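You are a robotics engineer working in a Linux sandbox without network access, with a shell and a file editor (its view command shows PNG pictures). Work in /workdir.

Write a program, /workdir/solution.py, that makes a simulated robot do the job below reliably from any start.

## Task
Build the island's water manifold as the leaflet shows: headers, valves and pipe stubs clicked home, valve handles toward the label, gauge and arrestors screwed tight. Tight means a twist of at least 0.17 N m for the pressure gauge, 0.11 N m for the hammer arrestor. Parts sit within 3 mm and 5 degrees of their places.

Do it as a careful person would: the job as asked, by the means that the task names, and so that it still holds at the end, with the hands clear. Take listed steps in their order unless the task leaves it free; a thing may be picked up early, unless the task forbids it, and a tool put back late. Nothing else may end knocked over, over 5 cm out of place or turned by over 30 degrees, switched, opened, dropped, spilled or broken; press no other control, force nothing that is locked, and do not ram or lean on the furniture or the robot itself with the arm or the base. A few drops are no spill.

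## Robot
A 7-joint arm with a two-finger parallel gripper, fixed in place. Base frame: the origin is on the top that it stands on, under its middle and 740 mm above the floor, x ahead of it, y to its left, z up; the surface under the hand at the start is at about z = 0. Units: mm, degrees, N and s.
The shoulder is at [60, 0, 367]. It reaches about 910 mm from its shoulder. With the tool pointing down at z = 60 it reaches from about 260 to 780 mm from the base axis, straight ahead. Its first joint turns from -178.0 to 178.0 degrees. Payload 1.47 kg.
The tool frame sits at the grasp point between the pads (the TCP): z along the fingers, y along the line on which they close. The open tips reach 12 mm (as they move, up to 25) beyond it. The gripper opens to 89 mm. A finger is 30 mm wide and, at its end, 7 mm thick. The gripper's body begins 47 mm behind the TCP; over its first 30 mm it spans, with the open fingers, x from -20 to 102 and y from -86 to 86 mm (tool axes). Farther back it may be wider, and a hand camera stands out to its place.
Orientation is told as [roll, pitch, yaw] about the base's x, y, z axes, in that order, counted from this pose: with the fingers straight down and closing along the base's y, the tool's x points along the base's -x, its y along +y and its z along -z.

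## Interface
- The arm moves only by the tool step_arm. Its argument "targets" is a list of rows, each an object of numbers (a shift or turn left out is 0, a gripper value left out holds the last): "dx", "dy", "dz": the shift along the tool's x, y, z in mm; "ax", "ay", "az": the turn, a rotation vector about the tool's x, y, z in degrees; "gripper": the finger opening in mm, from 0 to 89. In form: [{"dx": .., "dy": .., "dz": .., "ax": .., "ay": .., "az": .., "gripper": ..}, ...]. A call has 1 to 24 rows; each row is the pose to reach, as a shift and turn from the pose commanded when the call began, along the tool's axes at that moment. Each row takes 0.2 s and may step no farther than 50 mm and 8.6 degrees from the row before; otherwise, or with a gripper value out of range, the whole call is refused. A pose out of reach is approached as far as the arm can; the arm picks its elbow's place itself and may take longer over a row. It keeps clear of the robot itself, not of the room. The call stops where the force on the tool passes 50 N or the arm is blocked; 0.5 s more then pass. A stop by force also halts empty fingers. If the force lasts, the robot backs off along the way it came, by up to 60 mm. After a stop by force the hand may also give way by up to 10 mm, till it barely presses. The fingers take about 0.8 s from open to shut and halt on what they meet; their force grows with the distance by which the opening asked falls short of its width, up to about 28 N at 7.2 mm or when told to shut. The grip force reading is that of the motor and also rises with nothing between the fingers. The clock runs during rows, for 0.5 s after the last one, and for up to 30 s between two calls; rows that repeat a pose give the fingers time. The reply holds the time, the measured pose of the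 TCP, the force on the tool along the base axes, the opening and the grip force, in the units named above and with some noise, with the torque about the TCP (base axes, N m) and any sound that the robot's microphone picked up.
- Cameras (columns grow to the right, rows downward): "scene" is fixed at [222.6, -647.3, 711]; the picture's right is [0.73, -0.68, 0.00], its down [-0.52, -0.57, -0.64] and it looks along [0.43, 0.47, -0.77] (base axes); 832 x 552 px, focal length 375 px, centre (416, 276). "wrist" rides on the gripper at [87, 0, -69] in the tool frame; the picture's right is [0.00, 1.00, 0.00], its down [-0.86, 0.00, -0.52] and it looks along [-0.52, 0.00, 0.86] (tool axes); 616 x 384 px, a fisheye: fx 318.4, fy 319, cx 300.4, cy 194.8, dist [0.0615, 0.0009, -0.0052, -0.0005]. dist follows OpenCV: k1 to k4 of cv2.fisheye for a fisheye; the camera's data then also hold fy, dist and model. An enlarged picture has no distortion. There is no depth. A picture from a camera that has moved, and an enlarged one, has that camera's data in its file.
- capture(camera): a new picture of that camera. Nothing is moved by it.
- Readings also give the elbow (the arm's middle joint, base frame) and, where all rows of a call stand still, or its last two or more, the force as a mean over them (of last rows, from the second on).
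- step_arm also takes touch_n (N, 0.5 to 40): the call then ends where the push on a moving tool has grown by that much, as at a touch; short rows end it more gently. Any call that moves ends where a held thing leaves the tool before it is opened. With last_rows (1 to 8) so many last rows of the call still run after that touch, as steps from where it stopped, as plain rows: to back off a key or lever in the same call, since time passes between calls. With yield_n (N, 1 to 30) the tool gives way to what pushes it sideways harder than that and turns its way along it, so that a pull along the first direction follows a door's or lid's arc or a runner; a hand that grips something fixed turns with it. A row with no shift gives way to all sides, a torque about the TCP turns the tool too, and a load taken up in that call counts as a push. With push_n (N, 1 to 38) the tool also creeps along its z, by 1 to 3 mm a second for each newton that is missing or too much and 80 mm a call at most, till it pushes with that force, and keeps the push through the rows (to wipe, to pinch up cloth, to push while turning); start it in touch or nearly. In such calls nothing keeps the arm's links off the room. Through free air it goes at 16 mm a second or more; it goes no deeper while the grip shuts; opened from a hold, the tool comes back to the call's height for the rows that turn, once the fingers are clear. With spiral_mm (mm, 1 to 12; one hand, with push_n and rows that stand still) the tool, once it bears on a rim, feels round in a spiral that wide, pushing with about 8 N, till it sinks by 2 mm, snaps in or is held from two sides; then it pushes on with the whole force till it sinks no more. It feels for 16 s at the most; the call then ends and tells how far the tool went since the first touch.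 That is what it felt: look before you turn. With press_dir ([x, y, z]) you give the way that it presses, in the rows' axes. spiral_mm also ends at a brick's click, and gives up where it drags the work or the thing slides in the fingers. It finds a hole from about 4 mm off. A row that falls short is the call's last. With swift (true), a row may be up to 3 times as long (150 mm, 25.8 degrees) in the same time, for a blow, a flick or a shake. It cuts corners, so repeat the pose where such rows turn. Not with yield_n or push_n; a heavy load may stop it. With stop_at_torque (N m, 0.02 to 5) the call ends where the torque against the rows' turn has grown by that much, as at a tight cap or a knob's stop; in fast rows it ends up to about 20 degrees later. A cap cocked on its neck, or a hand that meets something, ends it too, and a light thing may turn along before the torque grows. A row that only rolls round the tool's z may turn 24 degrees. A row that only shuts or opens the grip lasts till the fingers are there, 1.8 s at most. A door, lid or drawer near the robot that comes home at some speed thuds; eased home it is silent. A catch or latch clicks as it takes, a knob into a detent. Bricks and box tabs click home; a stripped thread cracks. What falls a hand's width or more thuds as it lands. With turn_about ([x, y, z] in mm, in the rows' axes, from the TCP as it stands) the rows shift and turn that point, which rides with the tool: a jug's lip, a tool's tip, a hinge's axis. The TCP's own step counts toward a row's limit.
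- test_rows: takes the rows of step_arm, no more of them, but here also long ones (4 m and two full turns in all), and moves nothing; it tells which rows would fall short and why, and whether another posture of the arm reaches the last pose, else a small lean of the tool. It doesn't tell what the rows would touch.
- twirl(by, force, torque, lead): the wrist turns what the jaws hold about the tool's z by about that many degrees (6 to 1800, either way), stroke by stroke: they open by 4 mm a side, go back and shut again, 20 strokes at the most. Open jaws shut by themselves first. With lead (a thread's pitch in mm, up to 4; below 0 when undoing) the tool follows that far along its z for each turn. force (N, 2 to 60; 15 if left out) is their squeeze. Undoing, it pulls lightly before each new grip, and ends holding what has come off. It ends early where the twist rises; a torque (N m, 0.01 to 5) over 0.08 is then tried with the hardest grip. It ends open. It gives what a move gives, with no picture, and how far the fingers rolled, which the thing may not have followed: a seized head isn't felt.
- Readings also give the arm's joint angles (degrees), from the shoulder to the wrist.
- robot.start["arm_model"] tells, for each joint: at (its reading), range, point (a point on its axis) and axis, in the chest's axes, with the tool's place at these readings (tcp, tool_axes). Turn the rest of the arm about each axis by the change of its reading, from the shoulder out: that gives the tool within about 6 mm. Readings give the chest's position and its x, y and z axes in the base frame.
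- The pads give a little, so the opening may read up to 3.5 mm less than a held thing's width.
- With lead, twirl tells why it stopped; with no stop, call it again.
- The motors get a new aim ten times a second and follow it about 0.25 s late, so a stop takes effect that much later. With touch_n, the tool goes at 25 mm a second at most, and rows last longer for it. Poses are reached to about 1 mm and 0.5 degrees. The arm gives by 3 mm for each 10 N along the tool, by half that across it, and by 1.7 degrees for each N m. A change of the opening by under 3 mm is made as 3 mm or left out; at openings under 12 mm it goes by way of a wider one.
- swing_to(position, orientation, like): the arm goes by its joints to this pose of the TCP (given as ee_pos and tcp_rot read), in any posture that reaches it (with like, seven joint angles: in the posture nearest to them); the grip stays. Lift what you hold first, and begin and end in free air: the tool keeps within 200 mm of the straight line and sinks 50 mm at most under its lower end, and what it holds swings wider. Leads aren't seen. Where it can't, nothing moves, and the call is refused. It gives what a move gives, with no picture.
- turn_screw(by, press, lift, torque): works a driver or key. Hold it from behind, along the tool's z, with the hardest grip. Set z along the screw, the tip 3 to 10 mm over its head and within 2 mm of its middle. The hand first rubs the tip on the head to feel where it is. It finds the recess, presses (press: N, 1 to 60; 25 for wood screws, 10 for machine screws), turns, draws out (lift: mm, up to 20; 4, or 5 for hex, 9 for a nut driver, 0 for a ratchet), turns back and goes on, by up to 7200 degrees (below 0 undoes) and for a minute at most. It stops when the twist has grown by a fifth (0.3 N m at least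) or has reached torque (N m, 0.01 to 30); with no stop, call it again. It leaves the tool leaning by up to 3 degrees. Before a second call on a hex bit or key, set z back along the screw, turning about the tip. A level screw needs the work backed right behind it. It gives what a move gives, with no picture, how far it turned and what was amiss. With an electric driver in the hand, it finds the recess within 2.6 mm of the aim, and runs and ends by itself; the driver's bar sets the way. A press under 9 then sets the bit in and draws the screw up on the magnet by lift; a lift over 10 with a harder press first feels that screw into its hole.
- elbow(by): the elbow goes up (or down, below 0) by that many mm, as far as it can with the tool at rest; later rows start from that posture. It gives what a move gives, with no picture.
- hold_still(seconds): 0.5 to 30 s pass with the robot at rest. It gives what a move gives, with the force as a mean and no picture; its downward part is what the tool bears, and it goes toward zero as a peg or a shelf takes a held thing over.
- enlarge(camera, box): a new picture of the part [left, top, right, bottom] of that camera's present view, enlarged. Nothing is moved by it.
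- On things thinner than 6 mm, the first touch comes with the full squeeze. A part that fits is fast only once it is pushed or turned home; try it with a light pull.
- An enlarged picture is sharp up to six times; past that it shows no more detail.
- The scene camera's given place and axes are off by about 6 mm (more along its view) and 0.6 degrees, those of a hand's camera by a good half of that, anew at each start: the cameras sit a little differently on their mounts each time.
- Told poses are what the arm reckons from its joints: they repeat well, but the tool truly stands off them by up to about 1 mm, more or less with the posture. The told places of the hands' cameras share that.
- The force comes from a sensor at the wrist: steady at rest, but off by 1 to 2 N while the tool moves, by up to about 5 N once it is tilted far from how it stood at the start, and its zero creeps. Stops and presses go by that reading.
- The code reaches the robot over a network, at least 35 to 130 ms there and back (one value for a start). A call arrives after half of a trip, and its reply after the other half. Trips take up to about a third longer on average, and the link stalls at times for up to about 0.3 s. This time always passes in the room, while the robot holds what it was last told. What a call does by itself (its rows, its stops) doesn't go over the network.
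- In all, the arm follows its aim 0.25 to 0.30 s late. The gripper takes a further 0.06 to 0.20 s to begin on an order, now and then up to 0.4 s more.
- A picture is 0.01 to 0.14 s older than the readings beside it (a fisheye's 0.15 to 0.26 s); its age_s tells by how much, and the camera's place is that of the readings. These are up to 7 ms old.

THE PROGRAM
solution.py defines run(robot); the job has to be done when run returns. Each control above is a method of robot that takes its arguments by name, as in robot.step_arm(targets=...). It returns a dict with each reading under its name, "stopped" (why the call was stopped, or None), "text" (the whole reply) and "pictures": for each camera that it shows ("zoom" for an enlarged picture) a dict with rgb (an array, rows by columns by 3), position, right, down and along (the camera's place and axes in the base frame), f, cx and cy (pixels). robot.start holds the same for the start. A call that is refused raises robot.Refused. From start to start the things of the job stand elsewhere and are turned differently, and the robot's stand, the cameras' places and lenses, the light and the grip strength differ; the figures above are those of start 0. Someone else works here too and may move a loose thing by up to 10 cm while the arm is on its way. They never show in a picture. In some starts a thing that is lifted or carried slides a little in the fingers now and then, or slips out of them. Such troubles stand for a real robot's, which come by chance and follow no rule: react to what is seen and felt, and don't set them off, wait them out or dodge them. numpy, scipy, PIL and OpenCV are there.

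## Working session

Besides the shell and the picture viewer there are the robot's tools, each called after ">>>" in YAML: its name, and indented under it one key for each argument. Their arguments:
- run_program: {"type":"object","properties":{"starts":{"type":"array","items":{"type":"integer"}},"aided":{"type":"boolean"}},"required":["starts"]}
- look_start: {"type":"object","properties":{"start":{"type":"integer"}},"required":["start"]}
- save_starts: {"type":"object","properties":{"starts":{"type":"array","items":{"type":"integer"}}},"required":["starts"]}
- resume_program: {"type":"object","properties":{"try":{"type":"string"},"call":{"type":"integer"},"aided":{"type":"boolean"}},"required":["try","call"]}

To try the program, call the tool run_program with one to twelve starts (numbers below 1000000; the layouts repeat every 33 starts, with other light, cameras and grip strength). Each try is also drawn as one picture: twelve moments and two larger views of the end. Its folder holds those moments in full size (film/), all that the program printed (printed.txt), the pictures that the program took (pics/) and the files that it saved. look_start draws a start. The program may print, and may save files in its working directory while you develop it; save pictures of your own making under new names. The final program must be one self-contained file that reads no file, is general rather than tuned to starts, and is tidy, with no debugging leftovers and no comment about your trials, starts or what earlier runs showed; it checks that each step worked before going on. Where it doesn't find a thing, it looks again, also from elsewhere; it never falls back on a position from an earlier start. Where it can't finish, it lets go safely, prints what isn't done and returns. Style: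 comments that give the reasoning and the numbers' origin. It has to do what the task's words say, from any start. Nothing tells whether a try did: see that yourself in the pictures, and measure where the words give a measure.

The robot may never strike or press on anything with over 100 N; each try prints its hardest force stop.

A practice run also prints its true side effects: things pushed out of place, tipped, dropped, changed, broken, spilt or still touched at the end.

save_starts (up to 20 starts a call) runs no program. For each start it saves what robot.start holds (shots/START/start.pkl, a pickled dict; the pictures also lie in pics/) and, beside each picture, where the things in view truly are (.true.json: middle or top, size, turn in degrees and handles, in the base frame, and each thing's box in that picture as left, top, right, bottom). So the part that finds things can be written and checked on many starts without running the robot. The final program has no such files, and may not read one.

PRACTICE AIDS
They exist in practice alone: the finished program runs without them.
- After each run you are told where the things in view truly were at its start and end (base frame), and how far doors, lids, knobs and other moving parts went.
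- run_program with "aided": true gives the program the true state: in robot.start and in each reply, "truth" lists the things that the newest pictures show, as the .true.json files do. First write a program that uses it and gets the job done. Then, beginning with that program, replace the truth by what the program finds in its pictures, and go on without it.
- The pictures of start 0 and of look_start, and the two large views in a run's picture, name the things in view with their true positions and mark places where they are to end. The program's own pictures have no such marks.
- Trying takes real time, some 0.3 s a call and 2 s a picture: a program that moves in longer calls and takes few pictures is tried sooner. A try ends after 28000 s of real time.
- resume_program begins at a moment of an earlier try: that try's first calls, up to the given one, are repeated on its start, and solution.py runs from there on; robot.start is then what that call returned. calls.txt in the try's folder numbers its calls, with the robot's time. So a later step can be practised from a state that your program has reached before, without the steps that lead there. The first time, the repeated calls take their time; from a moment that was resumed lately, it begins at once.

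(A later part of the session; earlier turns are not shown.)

```bash
cd /workdir && cat src/60_arm.py src/70_bench.py
```

```text
# ---------------------------------------------------------------------------------------------
# Driving the arm
# ---------------------------------------------------------------------------------------------

class Setback(Exception):
    """A step has not worked; the hand is to get clear, and the step is to be tried afresh."""


class Arm:
    """The robot's controls in terms of poses, with the latest readings."""

    def __init__(self, robot):
        self.robot = robot
        self.mount, self.grey = np.eye(4), np.ones(3)
        self.snaps = 0
        self.read(robot.start)
        self.lens = View(robot.start["pictures"]["wrist"], self.tool, self.mount, self.grey, [])

    def read(self, reply):
        turned = Rotation.from_euler("xyz", reply["tcp_rot"], degrees=True).as_matrix()
        self.tool = pose(reply["ee_pos"], turned) @ FINGERS_DOWN
        self.joints = np.array(reply["joint angles"], float)
        self.force = np.array(reply.get("mean force") or reply["force"], float)
        self.torque, self.width = np.array(reply["torque"], float), reply["width"]
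        self.stopped = reply.get("stopped")
        self.snaps += "snap" in str(reply.get("heard"))

    def call(self, control, **arguments):
        reply = getattr(self.robot, control)(**arguments)
        self.read(reply)
        trace(self, control, arguments, reply)  #DBG
        return reply

    def rest(self):
        self.call("hold_still", seconds=0.5)

    def grip(self, width):
        self.call("step_arm", targets=[{"gripper": float(np.clip(width, 0, 89))}])

    def move(self, T, step=30, **options):
        """Goes straight to T in rows of this length; ends early where the robot stops the call."""
        while True:
            way = inverse(self.tool) @ T
            whole = np.r_[way[:3, 3], rotation_vector(way)]
            count = int(max(np.linalg.norm(whole[:3]) / step, np.linalg.norm(whole[3:]) / 6)) + 1
            rows = [dict(zip(("dx", "dy", "dz", "ax", "ay", "az"), (whole * (i + 1) / count).tolist()))
                    for i in range(min(count, 24))]
            before = self.tool
            self.call("step_arm", targets=rows, **options)
            if count <= 24 or self.stopped or np.abs(self.tool - before).max() < 1:
                return

    def shift(self, by, step=30, **options):
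        self.move(shifted(self.tool, by), step, **options)

    def load(self, change):
        """Changes the force on a tool that is in touch; the arm gives by 0.3 mm/N along it, half that across."""
        axes = self.tool[:3, :3]
        self.shift(-axes @ ((0.15, 0.15, 0.3) * (axes.T @ change)), 1.5)

    def bear_down(self, unloaded, limit, lowest):
        """Pushes down ever harder, till a snap, this force or this height of the tool; then eases off."""
        snaps = self.snaps
        for _ in range(14):
            push = self.force - unloaded
            note("  push", push, "over lowest", self.tool[2, 3] - lowest)  #DBG
            if self.snaps > snaps or push[2] > limit - 2.5 or self.tool[2, 3] < lowest or self.stopped:
                break
            self.load(np.r_[-0.5 * push[:2], min(12, limit - push[2])])
        if not self.stopped:
            self.load(-0.9 * (self.force - unloaded))

    def miss(self, T):
        """How far the tool is from T, in mm; a degree counts as 2 mm."""
        way = inverse(self.tool) @ T
        return max(np.linalg.norm(way[:3, 3]), 2 * np.linalg.norm(rotation_vector(way)))

    def settle(self, T):
        """Goes to a pose in free air near things, feeling its way, and mends what it misses by."""
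        for _ in range(3):
            self.move(T, 5, touch_n=6)
            if self.miss(T) < 0.7:
                return
        if self.miss(T) > 3:
            raise Setback("the hand was held up on its way")

    def hop(self, joints, halvings=4):
        """With a load, swing_to refuses a path that tilts the tool much; half of it tilts less."""
        T = forward(joints)[0, 0]
        angles = Rotation.from_matrix((T @ FINGERS_DOWN)[:3, :3]).as_euler("xyz", degrees=True)
        try:
            self.call("swing_to", position=T[:3, 3].tolist(), orientation=angles.tolist(), like=joints.tolist())
        except self.robot.Refused as refusal:
            note("   refused", self.joints, joints, str(refusal)[:90])  #DBG
            if halvings and np.abs(joints - self.joints).max() > 8:
                self.hop((self.joints + joints) / 2, halvings - 1)
                self.hop(joints, halvings - 1)
            else:
                self.move(T)
        if self.miss(T) > 25:
            raise Setback("the arm did not get where it was sent")

    def follow(self, route, holding):
        """Goes through these postures in hops that are short enough to keep to the planned path."""
        width = self.width
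        for end in route:
            start = self.joints
            count = int(np.abs(end - start).max() / (35 if holding else 50)) + 1
            for joints in np.linspace(start, end, count + 1)[1:]:
                if np.abs(joints - self.joints).max() > 1.5:
                    self.hop(joints)
                if holding and self.width < width - 6:
                    raise Setback("the part slipped out of the fingers")

    def look(self, point=None, radius=None):
        """A view from the wrist: the whole picture, or what lies within the radius of a point."""
        self.rest()  # the fisheye's picture is up to 0.26 s old
        hiders = [(finger_shapes(round(self.width)) + HAND_BODY[:1], self.tool), (STAND, np.eye(4))]
        if point is None:
            picture = self.robot.capture(camera="wrist")["pictures"]["wrist"]
        else:
            # The camera rides on the tool, so the first picture's lens serves for any pose.
            lens, point = self.lens, carry(self.lens.tool @ inverse(self.mount) @ inverse(self.tool), point)
            half = np.clip(lens.focal[0] * np.arctan(radius / np.linalg.norm(point - lens.eye)), 32, lens.size[1] / 2)
            middle = np.clip(lens.pixels(point), half, lens.size - half)
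            corners = np.r_[middle - half, middle + half].astype(int).tolist()
            picture = self.robot.enlarge(camera="wrist", box=corners)["pictures"]["zoom"]
        view = View(picture, self.tool, self.mount, self.grey, hiders); view.width = round(self.width); return view  #DBG
        return View(picture, self.tool, self.mount, self.grey, hiders)

# ---------------------------------------------------------------------------------------------
# Keeping track of the things on the bench, and moving them
# ---------------------------------------------------------------------------------------------

CONFIRMED = 0.5  # the share of its outline that has to show where a thing is thought to be
OVER_ALL = 300  # the leaflet, the tallest thing, is 265 mm high
# Six looks from 520 mm cover the bench; in the board's frame.
SURVEY = [(-400, -110), (-400, 230), (0, 230), (400, 230), (400, -110), (0, 0)]


class Bench:
    """What is known of the bench, and the handling of its parts."""

    def __init__(self, robot):
        self.arm = Arm(robot)
        self.things = []
        self.held, self.hold = None, None  # the part in the fingers, and its pose in the tool's frame
        self.traces = []  # the places at which things were lost from sight

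    @property
    def board(self):
        return self.things[0].pose

    def others(self, thing):
        return [other for other in self.things if other is not thing]

    def space(self, without=None):
        """The obstacles. Till the leaflet has been found, the arm stays above its height."""
        seen = any(thing.kind is LEAFLET for thing in self.things)
        return Space(self.others(without or self.held), 0 if seen else OVER_ALL)

    def missing(self, kind):
        return kind.count - sum(thing.kind is kind for thing in self.things)

    def travel(self, joints):
        load = carry(self.hold, self.held.kind.points[::4]) if self.held else np.zeros((0, 3))
        route = self.space().route(self.arm.joints, joints, self.arm.width, load)
        if route is None:
            raise Setback("no clear way for the arm")
        self.arm.follow(route, self.held is not None)

    def go_and_look(self, point, distance, radius=None, **wishes):
        """A view of a point from above; of all round it, unless a radius is given."""
        if self.arm.width < 85:
            self.arm.grip(89)
        space = self.space()
        for further in (0, 70, 150):
            joints = space.lookout(point, distance + further, self.arm.joints, **wishes)
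            if joints is not None:
                self.travel(joints)
                return self.arm.look(point, radius) if radius else self.arm.look()
        raise Setback("no place to look from")

    # ----- finding things -----

    def survey(self):
        """Finds the board, calibrates the camera on it, and finds all the rest."""
        arm, views = self.arm, []
        for bearing in (0, -35, 35):
            views.append(self.go_and_look(heading(bearing) * 340, 520, roll=bearing - 90))
            views = self.balanced(views)
            self.things = locate(views, BOARD, [], 1)
            if self.things:
                break
        else:
            raise Setback("the board is nowhere to be seen")
        views = self.balanced(views + list(self.views_of_bench(SURVEY[:-1])))
        self.adjust_camera(views)
        for view in views:
            view.strike_out(self.things)
        self.add_missing(views)
        # Only close views from several sides tell the camera's place from its turn.
        along = azimuth(self.board[:3, 0])
        close = [self.go_and_look(self.board[:3, 3], 260, 200, bearing=along + side, roll=along + roll)
                 for side, roll in ((0, 90), (90, 0), (180, 270), (90, 180))]
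        self.adjust_camera(views + close)
        self.review(views + close, self.things)
        self.restock(KINDS)
        note("mount", arm.mount[:3, 3], rotation_vector(arm.mount) * 10, "board", self.board[:3, 3], azimuth(self.board[:3, 0]), "grey", (arm.grey * 100).round())  #DBG
        pickle.dump([(KINDS.index(t.kind), t.pose) for t in self.things], open("things.pkl", "wb"))  #DBG

    def views_of_bench(self, places):
        places = [carry(self.board, (*place, -BOARD_TOP)) for place in places]
        if np.linalg.norm(places[-1] - self.arm.tool[:3, 3]) < np.linalg.norm(places[0] - self.arm.tool[:3, 3]):
            places.reverse()
        for place in places:
            yield self.go_and_look(place, 520, roll=azimuth(place - SHOULDER) - 90)

    def balanced(self, views):
        """The same views with the colour cast that they show taken out."""
        self.arm.grey = bench_grey([view.picture["rgb"] for view in views])
        return [View(view.picture, view.tool, self.arm.mount, self.arm.grey, view.hiders) for view in views]

    def adjust_camera(self, views):
        board = self.things[0]
        others = [thing.body for thing in self.others(board)]
        board.pose, self.arm.mount, met = calibrate(views, board.pose, others)
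        note("calibrated", met, self.arm.mount[:3, 3], rotation_vector(self.arm.mount) * 10, board.place)  #DBG
        board.built = True
        if met < CONFIRMED:
            raise Setback("the board does not show clearly")

    def add_missing(self, views, least=LIKELY):
        for kind in KINDS:
            if self.missing(kind):
                found = locate(views, kind, self.things, self.missing(kind), least)
                note("found", kind, len(found), "of", self.missing(kind), *[t.place.round() for t in found])  #DBG
                self.things += found

    def level(self, thing):
        """The height of what lies under a loose thing: the board or the bench."""
        return BOARD_TOP if (np.abs(carry(inverse(self.board), thing.place)[:2]) < (180, 108)).all() else 0

    def confirm(self, views, thing):
        """Refines a loose thing's pose. False if it should show in the views but doesn't, None if hidden."""
        others = neighbours(self.others(thing), thing.kind, thing.pose)
        shares = [in_view(view, thing, others) for view in views]
        ranked = sorted(zip(shares, views), key=lambda entry: np.linalg.norm(entry[1].eye - thing.place) / (entry[0] + 0.01))
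        useful = [view for share, view in ranked if share > 0.35][:3]
        if not useful:
            return None
        T, met = refit(useful, thing, others, self.level(thing))
        note("  confirm", thing.kind, thing.place, met, max(shares), off(thing.pose, T), to="fits.txt")  #DBG
        record("confirm", self.arm, useful, thing.kind, thing.pose, others, T, met)  #DBG
        if met >= CONFIRMED:
            thing.pose = T
        return True if met >= CONFIRMED else False if max(shares) > 0.6 else None

    def forget(self, thing):
        note("lost sight of", thing.kind, thing.place)  #DBG
        self.things.remove(thing)
        self.traces.append(thing.place * (1, 1, 0))

    def review(self, views, things):
        """Brings these things up to date, and forgets those that are no longer where they were."""
        for thing in [thing for thing in things if not thing.built]:
            if self.confirm(views, thing) is False and thing.kind is not LEAFLET:
                self.forget(thing)

    def restock(self, kinds):
        """Looks for things of these kinds that are missing: where they were lost, then all over."""
        def looks():
            while self.traces:
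                place = self.traces.pop()
                yield self.go_and_look(place, 380)
                yield self.go_and_look(place, 300, bearing=azimuth(place - SHOULDER) + 100)
            yield from self.views_of_bench(SURVEY)

        views, more = [], looks()
        while any(self.missing(kind) for kind in kinds):
            view = next(more, None)
            if view is None:
                # What is left may lie in shadow: take a poorer match, to be checked from close by.
                self.add_missing(views, 0.9)
                break
            self.review([view], [thing for thing in self.things if np.linalg.norm(thing.place - view.eye) < 560])
            view.strike_out(self.things)
            views.append(view)
            self.add_missing(views[-2:])
        self.traces.clear()

    def inspect(self, thing):
        """Looks over a part and its surroundings. Returns the view."""
        view = self.go_and_look(thing.place, 180 + thing.kind.radius)
        self.review([view], [other for other in self.things
                             if np.linalg.norm(other.place - thing.place) < 140 + other.kind.radius + thing.kind.radius])
        if self.traces:
            raise Setback("something is no longer where it was")
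        return view

    # ----- taking and setting down -----

    def pick(self, thing, grasp, stance, overview):
        """Takes a part and lifts it clear."""
        arm, planned = self.arm, thing.pose
        self.travel(stance.joints)
        arm.grip(max(stance.opening, 50))  # the camera looks through between the fingers
        view = arm.look(thing.place, thing.kind.radius + 25)
        if self.confirm([view], thing) is False:
            self.forget(thing)
            raise Setback(f"the {thing.kind} is no longer where it was")
        alone = thing.pose
        if np.linalg.norm(alone[:3, 3] - planned[:3, 3]) < 3:
            self.confirm([view, overview], thing)
        note("  pick", thing.kind, thing.place, "alone", off(planned, alone), "both", off(planned, thing.pose))  #DBG
        # The plan moves with the part over the bench, but keeps its height and its slant.
        lengthwise = 2 if abs(planned[2, 2]) < 0.9 else 0
        yaw = 0 if thing.kind.round and lengthwise == 0 else (
            azimuth(thing.pose[:3, lengthwise]) - azimuth(planned[:3, lengthwise]) + 180) % 360 - 180
        shift = (thing.place - planned[:3, 3]) * (1, 1, 0)
        if np.linalg.norm(shift) > 5 or abs(yaw) > 6:
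            raise Setback(f"the {thing.kind} has shifted")
        thing.pose = pose(shift) @ turn(Z, yaw, planned[:3, 3]) @ planned
        T = thing.pose @ grasp.pose
        exit_shifts = self.space(thing).way_out(thing, T, grasp.width)
        if exit_shifts is None:
            raise Setback(f"the {thing.kind} is stuck under the robot's plate")
        arm.grip(stance.opening)
        arm.settle(shifted(T, stance.way * 32))
        arm.move(T, 2.5, touch_n=5)
        if arm.miss(T) > 3:
            raise Setback(f"the fingers met something on their way to the {thing.kind}")
        aim = carry(inverse(arm.tool), T[:3, 3])
        arm.grip(0)
        note("  gripped", arm.width, "of", grasp.width, "aim", aim, "F", arm.force, "tilt", angle_between(T[:3, 2], -Z), "open", stance.opening)  #DBG
        if not grasp.width - 4 < arm.width < grasp.width + 2:
            arm.grip(stance.opening)
            raise Setback(f"the fingers did not close on the {thing.kind}")
        # Closing has drawn the part into the middle between the fingers.
        self.held, self.hold = thing, pose(aim * (1, 0, 1)) @ inverse(grasp.pose)
        for shift in exit_shifts:
            arm.move(shifted(T, shift), 4, touch_n=15)
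        arm.move(shifted(T, sum(exit_shifts[-1:]) + Z * 30), 5, touch_n=20)
        if arm.stopped:
            raise Setback(f"the {thing.kind} does not come free")
        arm.move(shifted(T, sum(exit_shifts[-1:]) * (1, 1, 0) + stance.way * LIFT) if exit_shifts else shifted(T, stance.way * LIFT), 20)

    def still_held(self):
        if self.arm.width < 9:
            raise Setback("the part slipped out of the fingers")

    def check_hold(self):
        """Measures how the part sits in the fingers, in which it may have slid or tipped."""
        self.still_held()
        arm, kind = self.arm, self.held.kind
        T = arm.tool @ self.hold
        view = arm.look(T[:3, 3], min(kind.radius + 12, 110))
        T = arm.tool @ self.hold
        across, closing, along = arm.tool[:3, :3].T
        pads = carry(arm.tool, Z * (fingertip(arm.width) - 8))
        others = neighbours(self.others(self.held), kind, T)
        best = (0, T)
        for slack, tip in ((1, 0), (3, 0), (3, -12), (3, 12), (3, -25), (3, 25)):
            freedoms = [(across, None, 1.5 * slack), (along, None, 1.5 * slack), (closing, None, 0.3),
                        (closing, pads, 2 * slack), (across, pads, 0.4), (along, pads, 0.4)]
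            if not kind.round:
                freedoms.append((T[:3, 0 if kind.name == "header" else 2], T[:3, 3], 2 * slack))
            fitted, met = fit([view], kind.solids, turn(closing, tip, pads) @ T, freedoms, 4 * slack, others)
            note("  hold", kind, slack, tip, met, "tool d", arm.tool[:3, :3].T @ (fitted - T)[:3, 3], "r", arm.tool[:3, :3].T @ rotation_vector(fitted @ inverse(T)))  #DBG
            best = (met, fitted) if met > best[0] + 0.08 else best
            if best[0] > 0.75:
                break
        record("hold", arm, [view], kind, T, others, best[1], best[0])  #DBG
        if best[0] < 0.4:
            raise Setback(f"the {kind} can't be made out in the fingers")
        self.hold = inverse(arm.tool) @ best[1]

    def bring(self, goals, height):
        """Carries the held part to this height over the best goal. Returns that goal and the stance."""
        width = self.arm.width
        for looked in (False, True):
            self.still_held()
            put = self.space().put(Grasp(inverse(self.hold), round(width), 0), goals, self.arm.joints)
            if put is None:
                raise Setback(f"the {self.held.kind} can't be put there as it is held")
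            _, goal, stance = put
            if self.arm.miss(stance.above) > 60 + LIFT * looked:
                self.travel(stance.joints)
                looked = False
            self.arm.settle(shifted(stance.tool, Z * height))
            if not looked:
                self.check_hold()
            # The goal stays unless the part has slid so far that another is better.
            goals = [(cost - 2 * (T is goal), T) for cost, T in goals]
        return goal, stance

    def let_go(self, stance):
        """Opens the fingers and draws the hand back."""
        self.held.pose = self.arm.tool @ self.hold
        self.held = None
        self.arm.grip(stance.opening)
        self.arm.shift(stance.way * 20, 4, touch_n=12)
        self.arm.shift(stance.way * (LIFT - 20), 15, touch_n=12)

    def set_down(self, goals):
        """Sets the held part down on the bench, gently, at one of these goals."""
        thing = self.held
        goal, stance = self.bring(goals, 35)
        T = goal @ inverse(self.hold)
        self.arm.move(shifted(T, -Z * 0.5), 2, touch_n=4)
        note("  set down", thing.kind, goal[:3, 3], "short by", self.arm.tool[2, 3] - T[2, 3], self.arm.force)  #DBG
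        self.let_go(stance)
        thing.pose = at_rest(thing.kind, thing.pose, 0)

    def recover(self):
        """After a setback: frees the hand of what it holds, and gets it clear."""
        arm = self.arm
        if self.held and arm.width < 9:
            self.held.pose = arm.tool @ self.hold
            self.forget(self.held)
            self.held = None
        if self.held:
            try:
                arm.shift(Z * 40, 5, touch_n=15)
                self.set_down(self.space().layovers(self.held, []))
            except Setback as setback:
                note("  recover:", setback)  #DBG
                if arm.width > 9:
                    arm.shift(-Z * arm.tool[2, 3], 3, touch_n=4)
                    arm.grip(arm.width + 10)
                self.held.pose = arm.tool @ self.hold
                self.forget(self.held)
                self.held = None
        if arm.tool[2, 3] < 200:
            arm.shift(unit(Z - arm.tool[:3, 1] * arm.tool[2, 1]) * min(LIFT, 200 - arm.tool[2, 3]), 6, touch_n=15)
```

```bash
cd /workdir && cat src/80_job.py
```

```text
# ---------------------------------------------------------------------------------------------
# The job
# ---------------------------------------------------------------------------------------------

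# How far each part goes into its seat, and how much of that way is free of force (measured).
FITS = {"header": (21, 8), "gauge": (8, 8), "arrestor": (8, 8), "valve": (20, 6), "stub": (20, 16)}
# The twist that counts as tight, and the one aimed at: just short of the thread's end (N m).
TWISTS = {"gauge": (0.17, 0.29), "arrestor": (0.11, 0.19)}
THREAD = 4  # a screwed part sinks by this much
# Push fits take up to about 35 N; a part slides in the grip from 28 N on; the robot stops at 50 N.
GRIP_PUSH, FIRM_PUSH = 26, 42


class Seat:
    """A place for a part, at an offset in the frame of the thing or the seat that carries it."""

    def __init__(self, kind, base, offset):
        self.kind, self.base, self.offset = kind, base, offset
        self.part, self.done, self.setbacks = None, False, 0

    @property
    def pose(self):
        return (self.base.part.pose if isinstance(self.base, Seat) else self.base.pose) @ self.offset

    @property
    def goals(self):
        """(cost, pose) pairs. A valve swivels when home, so its handle can be turned afterwards."""
        if self.kind.name == "header":
            return [(0, self.pose)]
        ends = (UPRIGHT, END_OVER_END) if self.kind.name in ("valve", "stub") else (UPRIGHT,)
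        return [((2 + abs(spin) / 120) * (spin != 0 and self.kind.name == "valve"), self.pose @ turn(Z, spin) @ end)
                for spin in range(-160, 181, 20) for end in ends]


def leaflet_steps(board):
    """The leaflet's steps 2 to 5, each as queues of seats; the queues of a step may take turns.

    The gauge comes before the arrestor next to it, which would be in the way of the turning
    fingers, and each row is filled away from its arrestor, so that the hand has the open side.
    """
    headers = {colour: Seat(HEADERS[colour], board, pose((HEADER_MIDDLE[colour], y, CLIP_FLOOR + TUBE_HEIGHT)))
               for colour, y in ROW.items()}

    def on(colour, kind, x, height):
        return Seat(kind, headers[colour], pose((x - HEADER_MIDDLE[colour], 0, height)) @ turn(Z, -90))

    def in_port(colour, kind, x):
        return on(colour, kind, x, PORT_TOP - FITS[kind.name][0] - kind.corners[:, 2].min())

    return [[[seat] for seat in headers.values()],
            [[in_port("blue", GAUGE, PORTS["blue"][0]), in_port("blue", ARRESTOR, PORTS["blue"][1])],
             [in_port("red", ARRESTOR, PORTS["red"][0])]],
            [[on(colour, VALVES[colour], x, SPIGOT_TOP + 10) for x in SPIGOTS[colour]] for colour in ROW],
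            [[on(colour, STUBS[colour], x, SPIGOT_TOP + 60) for x in SPIGOTS[colour]] for colour in ROW]]


class Job(Bench):
    """The building of the manifold."""

    # ----- getting a part to its seat -----

    def loose(self, kind):
        return [thing for thing in self.things if thing.kind is kind and not thing.built]

    def easiest(self, seats):
        """The (seat, part) that can be joined most easily; one that needs a layover if none can at once."""
        pairs = [(seat, thing) for seat in seats for thing in self.loose(seat.kind)]
        if not pairs:
            raise Setback(f"no {seats[0].kind} can be found")
        best = (np.inf, min(pairs, key=lambda pair: pair[1].mishaps))
        for seat, thing in pairs:
            plan = self.space(thing).transfer(thing.kind, thing.pose, seat.goals)
            cost = plan[0] + 2 * thing.mishaps if plan else np.inf
            best = min(best, (cost, (seat, thing)), key=lambda entry: entry[0])
            if cost < 1.5:
                break
        return best[1]

    def fetch(self, seat, thing):
        """Takes the part, and is True if it can go to its seat. Else it eases the next try."""
        view = self.inspect(thing)
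        space = self.space(thing)
        direct = space.transfer(thing.kind, thing.pose, seat.goals)
        note("plan", thing.kind, thing.place, direct and direct[0], "t", _N[0])  #DBG
        if not direct or direct[0] > 5.5:
            layovers = space.layovers(thing, seat.goals)
            plan = space.transfer(thing.kind, thing.pose, layovers)
            note("  layover", plan and (round(plan[0], 1), plan[3][:3, 3]))  #DBG
            if plan and (not direct or plan[0] + 3 < direct[0]):
                self.pick(thing, plan[1], plan[2], view)
                self.set_down(layovers)
                return False
        if direct:
            self.pick(thing, direct[1], direct[2], view)
            return True
        self.make_room(thing)
        return False

    def make_room(self, thing):
        """Moves away a loose part that keeps the hand from this one."""
        fixed = [other for other in self.others(thing) if other.built or other.kind.name not in FITS]
        space, options = Space(fixed), []
        for grasp in grasps(thing.kind, thing.pose):
            stance = space.stance(thing.pose @ grasp.pose, grasp.width)
            if stance and leaves_room(thing.kind, grasp):
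                hand = carry(stance.tool, np.vstack(hand_points(stance.opening)))
                blockers = [other for other in self.others(thing) if other not in fixed
                            and min(other.gap(hand + stance.way * out).min() for out in (0, 30, 60)) < 6]
                options += [(len(blockers) + (grasp.cost + stance.cost) / 4, blockers)] if blockers else []
        for _, blockers in sorted(options, key=lambda entry: entry[0])[:3]:
            for blocker in blockers:
                self.move_aside(blocker)
                return
        raise Setback(f"the hand can't get at the {thing.kind}")

    def move_aside(self, thing):
        view = self.inspect(thing)
        space = self.space(thing)
        places = space.layovers(thing, [])
        plan = space.transfer(thing.kind, thing.pose, places)
        if not plan:
            raise Setback(f"the {thing.kind} is in the way and can't be moved")
        self.pick(thing, plan[1], plan[2], view)
        self.set_down(places)

    def insert(self, seat):
        """Puts the held part into its seat, pushes it in as far as the grip allows, and lets go."""
        arm, thing = self.arm, self.held
        depth, free = FITS[thing.kind.name]
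        goal, stance = self.bring(seat.goals, depth + 14)
        T = goal @ inverse(self.hold)
        arm.settle(shifted(T, Z * (depth + 4)))
        arm.rest()
        unloaded, snaps = arm.force, arm.snaps
        down = (arm.tool[:3, :3].T @ -Z).tolist()

        def height():
            return arm.tool[2, 3] - T[2, 3]

        arm.shift(-Z * (height() - depth + free), 1.2, touch_n=5)
        note("  insert", thing.kind, "h", height(), "of", depth, "F", arm.force - unloaded, off(T, arm.tool), "tilt", angle_between(T[:3, 2], -Z))  #DBG
        if height() > depth - 4:
            arm.call("step_arm", targets=[{}] * 3, push_n=10, spiral_mm=4, press_dir=down)
            note("  spiralled h", height(), "F", arm.force - unloaded, off(T, arm.tool))  #DBG
            if height() > depth - 4:
                raise Setback(f"the {thing.kind} does not find its way in")
        self.still_held()
        if thing.kind.name not in TWISTS:
            arm.stopped = None
            arm.bear_down(unloaded, GRIP_PUSH, T[2, 3] - 4)
            note("  pushed h", height(), off(T, arm.tool), arm.snaps - snaps)  #DBG
        self.let_go(stance)
        # It is in its seat, at whatever turn about its axis it was brought.
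        thing.pose, thing.built, thing.clicked = goal, True, arm.snaps > snaps
        if goal[2, 2] < 0:
            thing.pose = goal @ END_OVER_END
        seat.part = thing

    # ----- making it fast -----

    def press(self, thing):
        """Presses a part home with the shut fingertips, which can't slip as a grip does. True at a click."""
        arm, kind = self.arm, thing.kind
        # A header is pressed on the spigot that stands between its two clips.
        along = SPIGOTS[kind.colour][0] - HEADER_MIDDLE[kind.colour] if kind.name == "header" else 0
        stance = self.space(thing).pressing(carry(thing.pose, (along, 0, kind.corners[:, 2].max())))
        if not stance:
            raise Setback(f"no room to press the {kind} home")
        self.travel(stance.joints)
        arm.grip(0)
        arm.settle(shifted(stance.tool, Z * (FITS[kind.name][0] + 6)))
        arm.rest()
        unloaded, snaps = arm.force, arm.snaps
        arm.move(shifted(stance.tool, -Z * 3), 1.5, touch_n=4)
        note("  touch", off(stance.tool, arm.tool), arm.force, "tilt", angle_between(stance.tool[:3, 2], -Z))  #DBG
        arm.stopped = None
        if arm.snaps == snaps:
            arm.bear_down(unloaded, FIRM_PUSH, stance.tool[2, 3] - 4)
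        note("  pressed", off(stance.tool, arm.tool), arm.force, arm.snaps - snaps)  #DBG
        arm.move(stance.above, 10)
        return arm.snaps > snaps

    def grip_for_turning(self, thing, wanted):
        """Brings the open fingers round a built-in part from above. Returns the pose and the stroke."""
        width, holds = HOLDS[thing.kind.name]
        T = frame(thing.place, Z, X) @ slanted(0, holds[0][1], 0, width, 1)
        plan = self.space(thing).stroke(T, width, wanted)
        if not plan:
            raise Setback(f"no room to turn the {thing.kind}")
        T, joints, angle = plan
        self.travel(joints)
        self.arm.grip(width + 10)
        self.arm.settle(shifted(T, Z * 24))
        self.arm.settle(T)
        note("  turning", thing.kind, angle, self.arm.joints.round())  #DBG
        return T, angle

    def turn_tool(self, angle, step, sink=0.0, **options):
        count = int(abs(angle) / step) + 1
        self.arm.call("step_arm", targets=[{"az": angle * (i + 1) / count, "dz": sink * (i + 1) / count}
                                           for i in range(count)], **options)

    def tighten(self, thing):
        """Screws a part in by strokes till the wrist feels the twist that is aimed at."""
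        arm = self.arm
        needed, aim = TWISTS[thing.kind.name]
        width = HOLDS[thing.kind.name][0]
        T, span = self.grip_for_turning(thing, 150)
        total, held_back, careful = 0, 0, 0
        # The thread takes three turns; twice that many mean that it has not caught.
        while total < 2200:
            arm.rest()
            unloaded, zero = arm.force, arm.torque[2]
            arm.grip(0)
            if abs(arm.width - width) > 4:
                arm.grip(width + 10)
                raise Setback(f"the {thing.kind} is not between the fingers")
            start, turned, twist = arm.tool, 0, 0
            while turned < span - 4 and twist < aim:
                before = turned
                if careful:
                    self.turn_tool(3, 3.1)
                else:
                    self.turn_tool(span - turned, 12, 1.2 * (turned == 0), stop_at_torque=0.9 * needed + 0.02)
                turned = (rotation_vector(inverse(start) @ arm.tool)[2] + 30) % 360 - 30
                twist = arm.torque[2] - zero
                # A stop by torque comes late and backs off, so the end is felt for in small steps.
                careful = 8 if arm.stopped or twist > 0.6 * needed else max(0, careful - 1)
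                held_back += twist > 1.3 * needed
                note("  stroke", round(total + turned), twist, "F", arm.force - unloaded, "z", arm.tool[2, 3] - T[2, 3])  #DBG
                if "blocked" in str(arm.stopped) or held_back > 12 or turned < before - 30:
                    break
            total += max(turned, 20)
            if twist >= aim or held_back > 12:
                self.turn_tool(-1.7 * twist, 3)  # the arm is wound up by 1.7 degrees per N m
                arm.grip(width + 10)
                arm.shift(Z * 45, 8, touch_n=12)
                thing.pose = shifted(thing.pose, -Z * THREAD)
                return
            # A tool that turns off the part's axis is pushed aside, by 6.7 N for each mm.
            swing = (turn(-Z, turned) - np.eye(4))[:2, :2]
            if turned > 50:
                offset = np.linalg.solve(swing, (arm.force - unloaded)[:2] / 6.7)
                T = shifted(T, np.r_[np.clip(-0.6 * offset, -1, 1), 0])
            arm.grip(width + 10)
            self.turn_tool(-turned, 23)
            arm.move(T)
        arm.shift(Z * 45, 8, touch_n=12)
        raise Setback(f"the {thing.kind} turns without getting tight")

    def measure(self, thing):
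        """Looks at a built-in part from close by. Returns its pose as seen, or None if it isn't there."""
        kind, T = thing.kind, thing.pose
        others = neighbours(self.others(thing), kind, T)
        freedoms = [(X, None, 2), (Y, None, 2), (Z, None, 2), (X, T[:3, 3], 1), (Y, T[:3, 3], 1),
                    (Z, T[:3, 3], 8 if kind.name == "valve" else 0.3)]
        views = []
        for side in (0, 120, 240):
            bearing = azimuth(T[:3, 0]) + side + (90 if kind.name == "header" else 20)
            views.append(self.go_and_look(thing.place, 150 + kind.radius / 2, kind.radius + 15, bearing=bearing))
            fitted, met = fit(views, kind.solids, T, freedoms, 6, others)
            note("  measure", kind, len(views), met, off(T, fitted))  #DBG
            record("measure", self.arm, views, kind, T, others, fitted, met)  #DBG
            if met > CONFIRMED and len(views) > (kind.name == "header"):
                return fitted
        return None

    def aim_handle(self, seat, seen):
        """Turns a valve on its spigot till its handle points to the label."""
        arm, thing = self.arm, seat.part
        for _ in range(6):
            spin = (azimuth(seen[:3, 0]) - azimuth(seat.pose[:3, 0]) + 180) % 360 - 180
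            thing.pose = seat.pose @ turn(Z, spin)
            note("  spin", spin)  #DBG
            if abs(spin) < 2:
                return
            _, angle = self.grip_for_turning(thing, spin)
            arm.grip(0)
            start = arm.tool
            self.turn_tool(angle, 8, stop_at_torque=0.3)
            thing.pose = thing.pose @ turn(-Z, rotation_vector(inverse(start) @ arm.tool)[2])
            arm.grip(arm.width + 10)
            arm.shift(Z * 45, 8, touch_n=12)
            seen = thing.pose if abs(spin - angle) > 10 else self.measure(thing)
            if seen is None:
                break
        raise Setback(f"the handle of a {thing.kind} does not come round to the label")

    def make_fast(self, seat):
        """Checks that the part is in its seat, and clicks it home or screws it tight."""
        thing, name = seat.part, seat.kind.name
        if name not in TWISTS and not thing.clicked:
            thing.clicked = self.press(thing)
        seen = self.measure(thing)
        if seen is None or np.linalg.norm((seen - thing.pose)[:3, 3]) > 6:
            seat.part, thing.built = None, False
            self.forget(thing)
            raise Setback(f"the {thing.kind} has not stayed in its seat")
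        if name in TWISTS:
            self.tighten(thing)
        elif not thing.clicked:
            raise Setback(f"the {thing.kind} does not click home")
        elif name == "valve":
            self.aim_handle(seat, seen)
        elif name == "header":
            # The clips fix all but its place along them.
            thing.pose = seat.pose @ pose(X * carry(inverse(seat.pose), seen[:3, 3])[0])
        seat.done = True

    # ----- the whole -----

    def advance(self, seats):
        """Does the next thing toward filling one of these seats."""
        seat = next((seat for seat in seats if seat.part), None)
        thing = None
        try:
            if seat is None:
                seat = seats[0]
                self.restock(KINDS if self.traces else [seat.kind for seat in seats if not self.loose(seat.kind)])
                seat, thing = self.easiest(seats)
                if not self.fetch(seat, thing):
                    seat.setbacks += 0.5
                    return
                self.insert(seat)
            self.make_fast(seat)
            note("DONE", seat.kind, "t", _N[0], "cpu", time.process_time())  #DBG
        except (Setback, self.arm.robot.Refused) as setback:
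            note("SETBACK", seat.kind, setback, "t", _N[0])  #DBG
            seat.setbacks += 1
            seat.trouble = setback
            if thing:
                thing.mishaps += 1
            self.recover()

    def build(self, steps):
        for queues in steps:
            while True:
                waiting = [[seat for seat in queue if not seat.done and seat.setbacks < 8
                            and (not isinstance(seat.base, Seat) or seat.base.done)] for queue in queues]
                seats = [queue[0] for queue in waiting if queue]
                if not seats:
                    break
                pickle.dump(self.snapshot(steps), open(f"state_{_N[0]:.1f}.pkl", "wb"))  #DBG
                self.advance(seats)

    def snapshot(self, steps):  #DBG
        seats = [s for qs in steps for q in qs for s in q]  #DBG
        return dict(mount=self.arm.mount, grey=self.arm.grey, traces=self.traces, things=[(KINDS.index(t.kind), t.pose, t.built, t.clicked) for t in self.things],  #DBG
                    seats=[(s.part and self.things.index(s.part), s.done) for s in seats])  #DBG


@guarded  #DBG
def run(robot):
    job = Job(robot)
    job.survey()
    steps = leaflet_steps(job.things[0])
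    job.build(steps)
    job.recover()
    left = [seat for queues in steps for queue in queues for seat in queue if not seat.done]
    print("not done:", [str(seat.kind) for seat in left])
```

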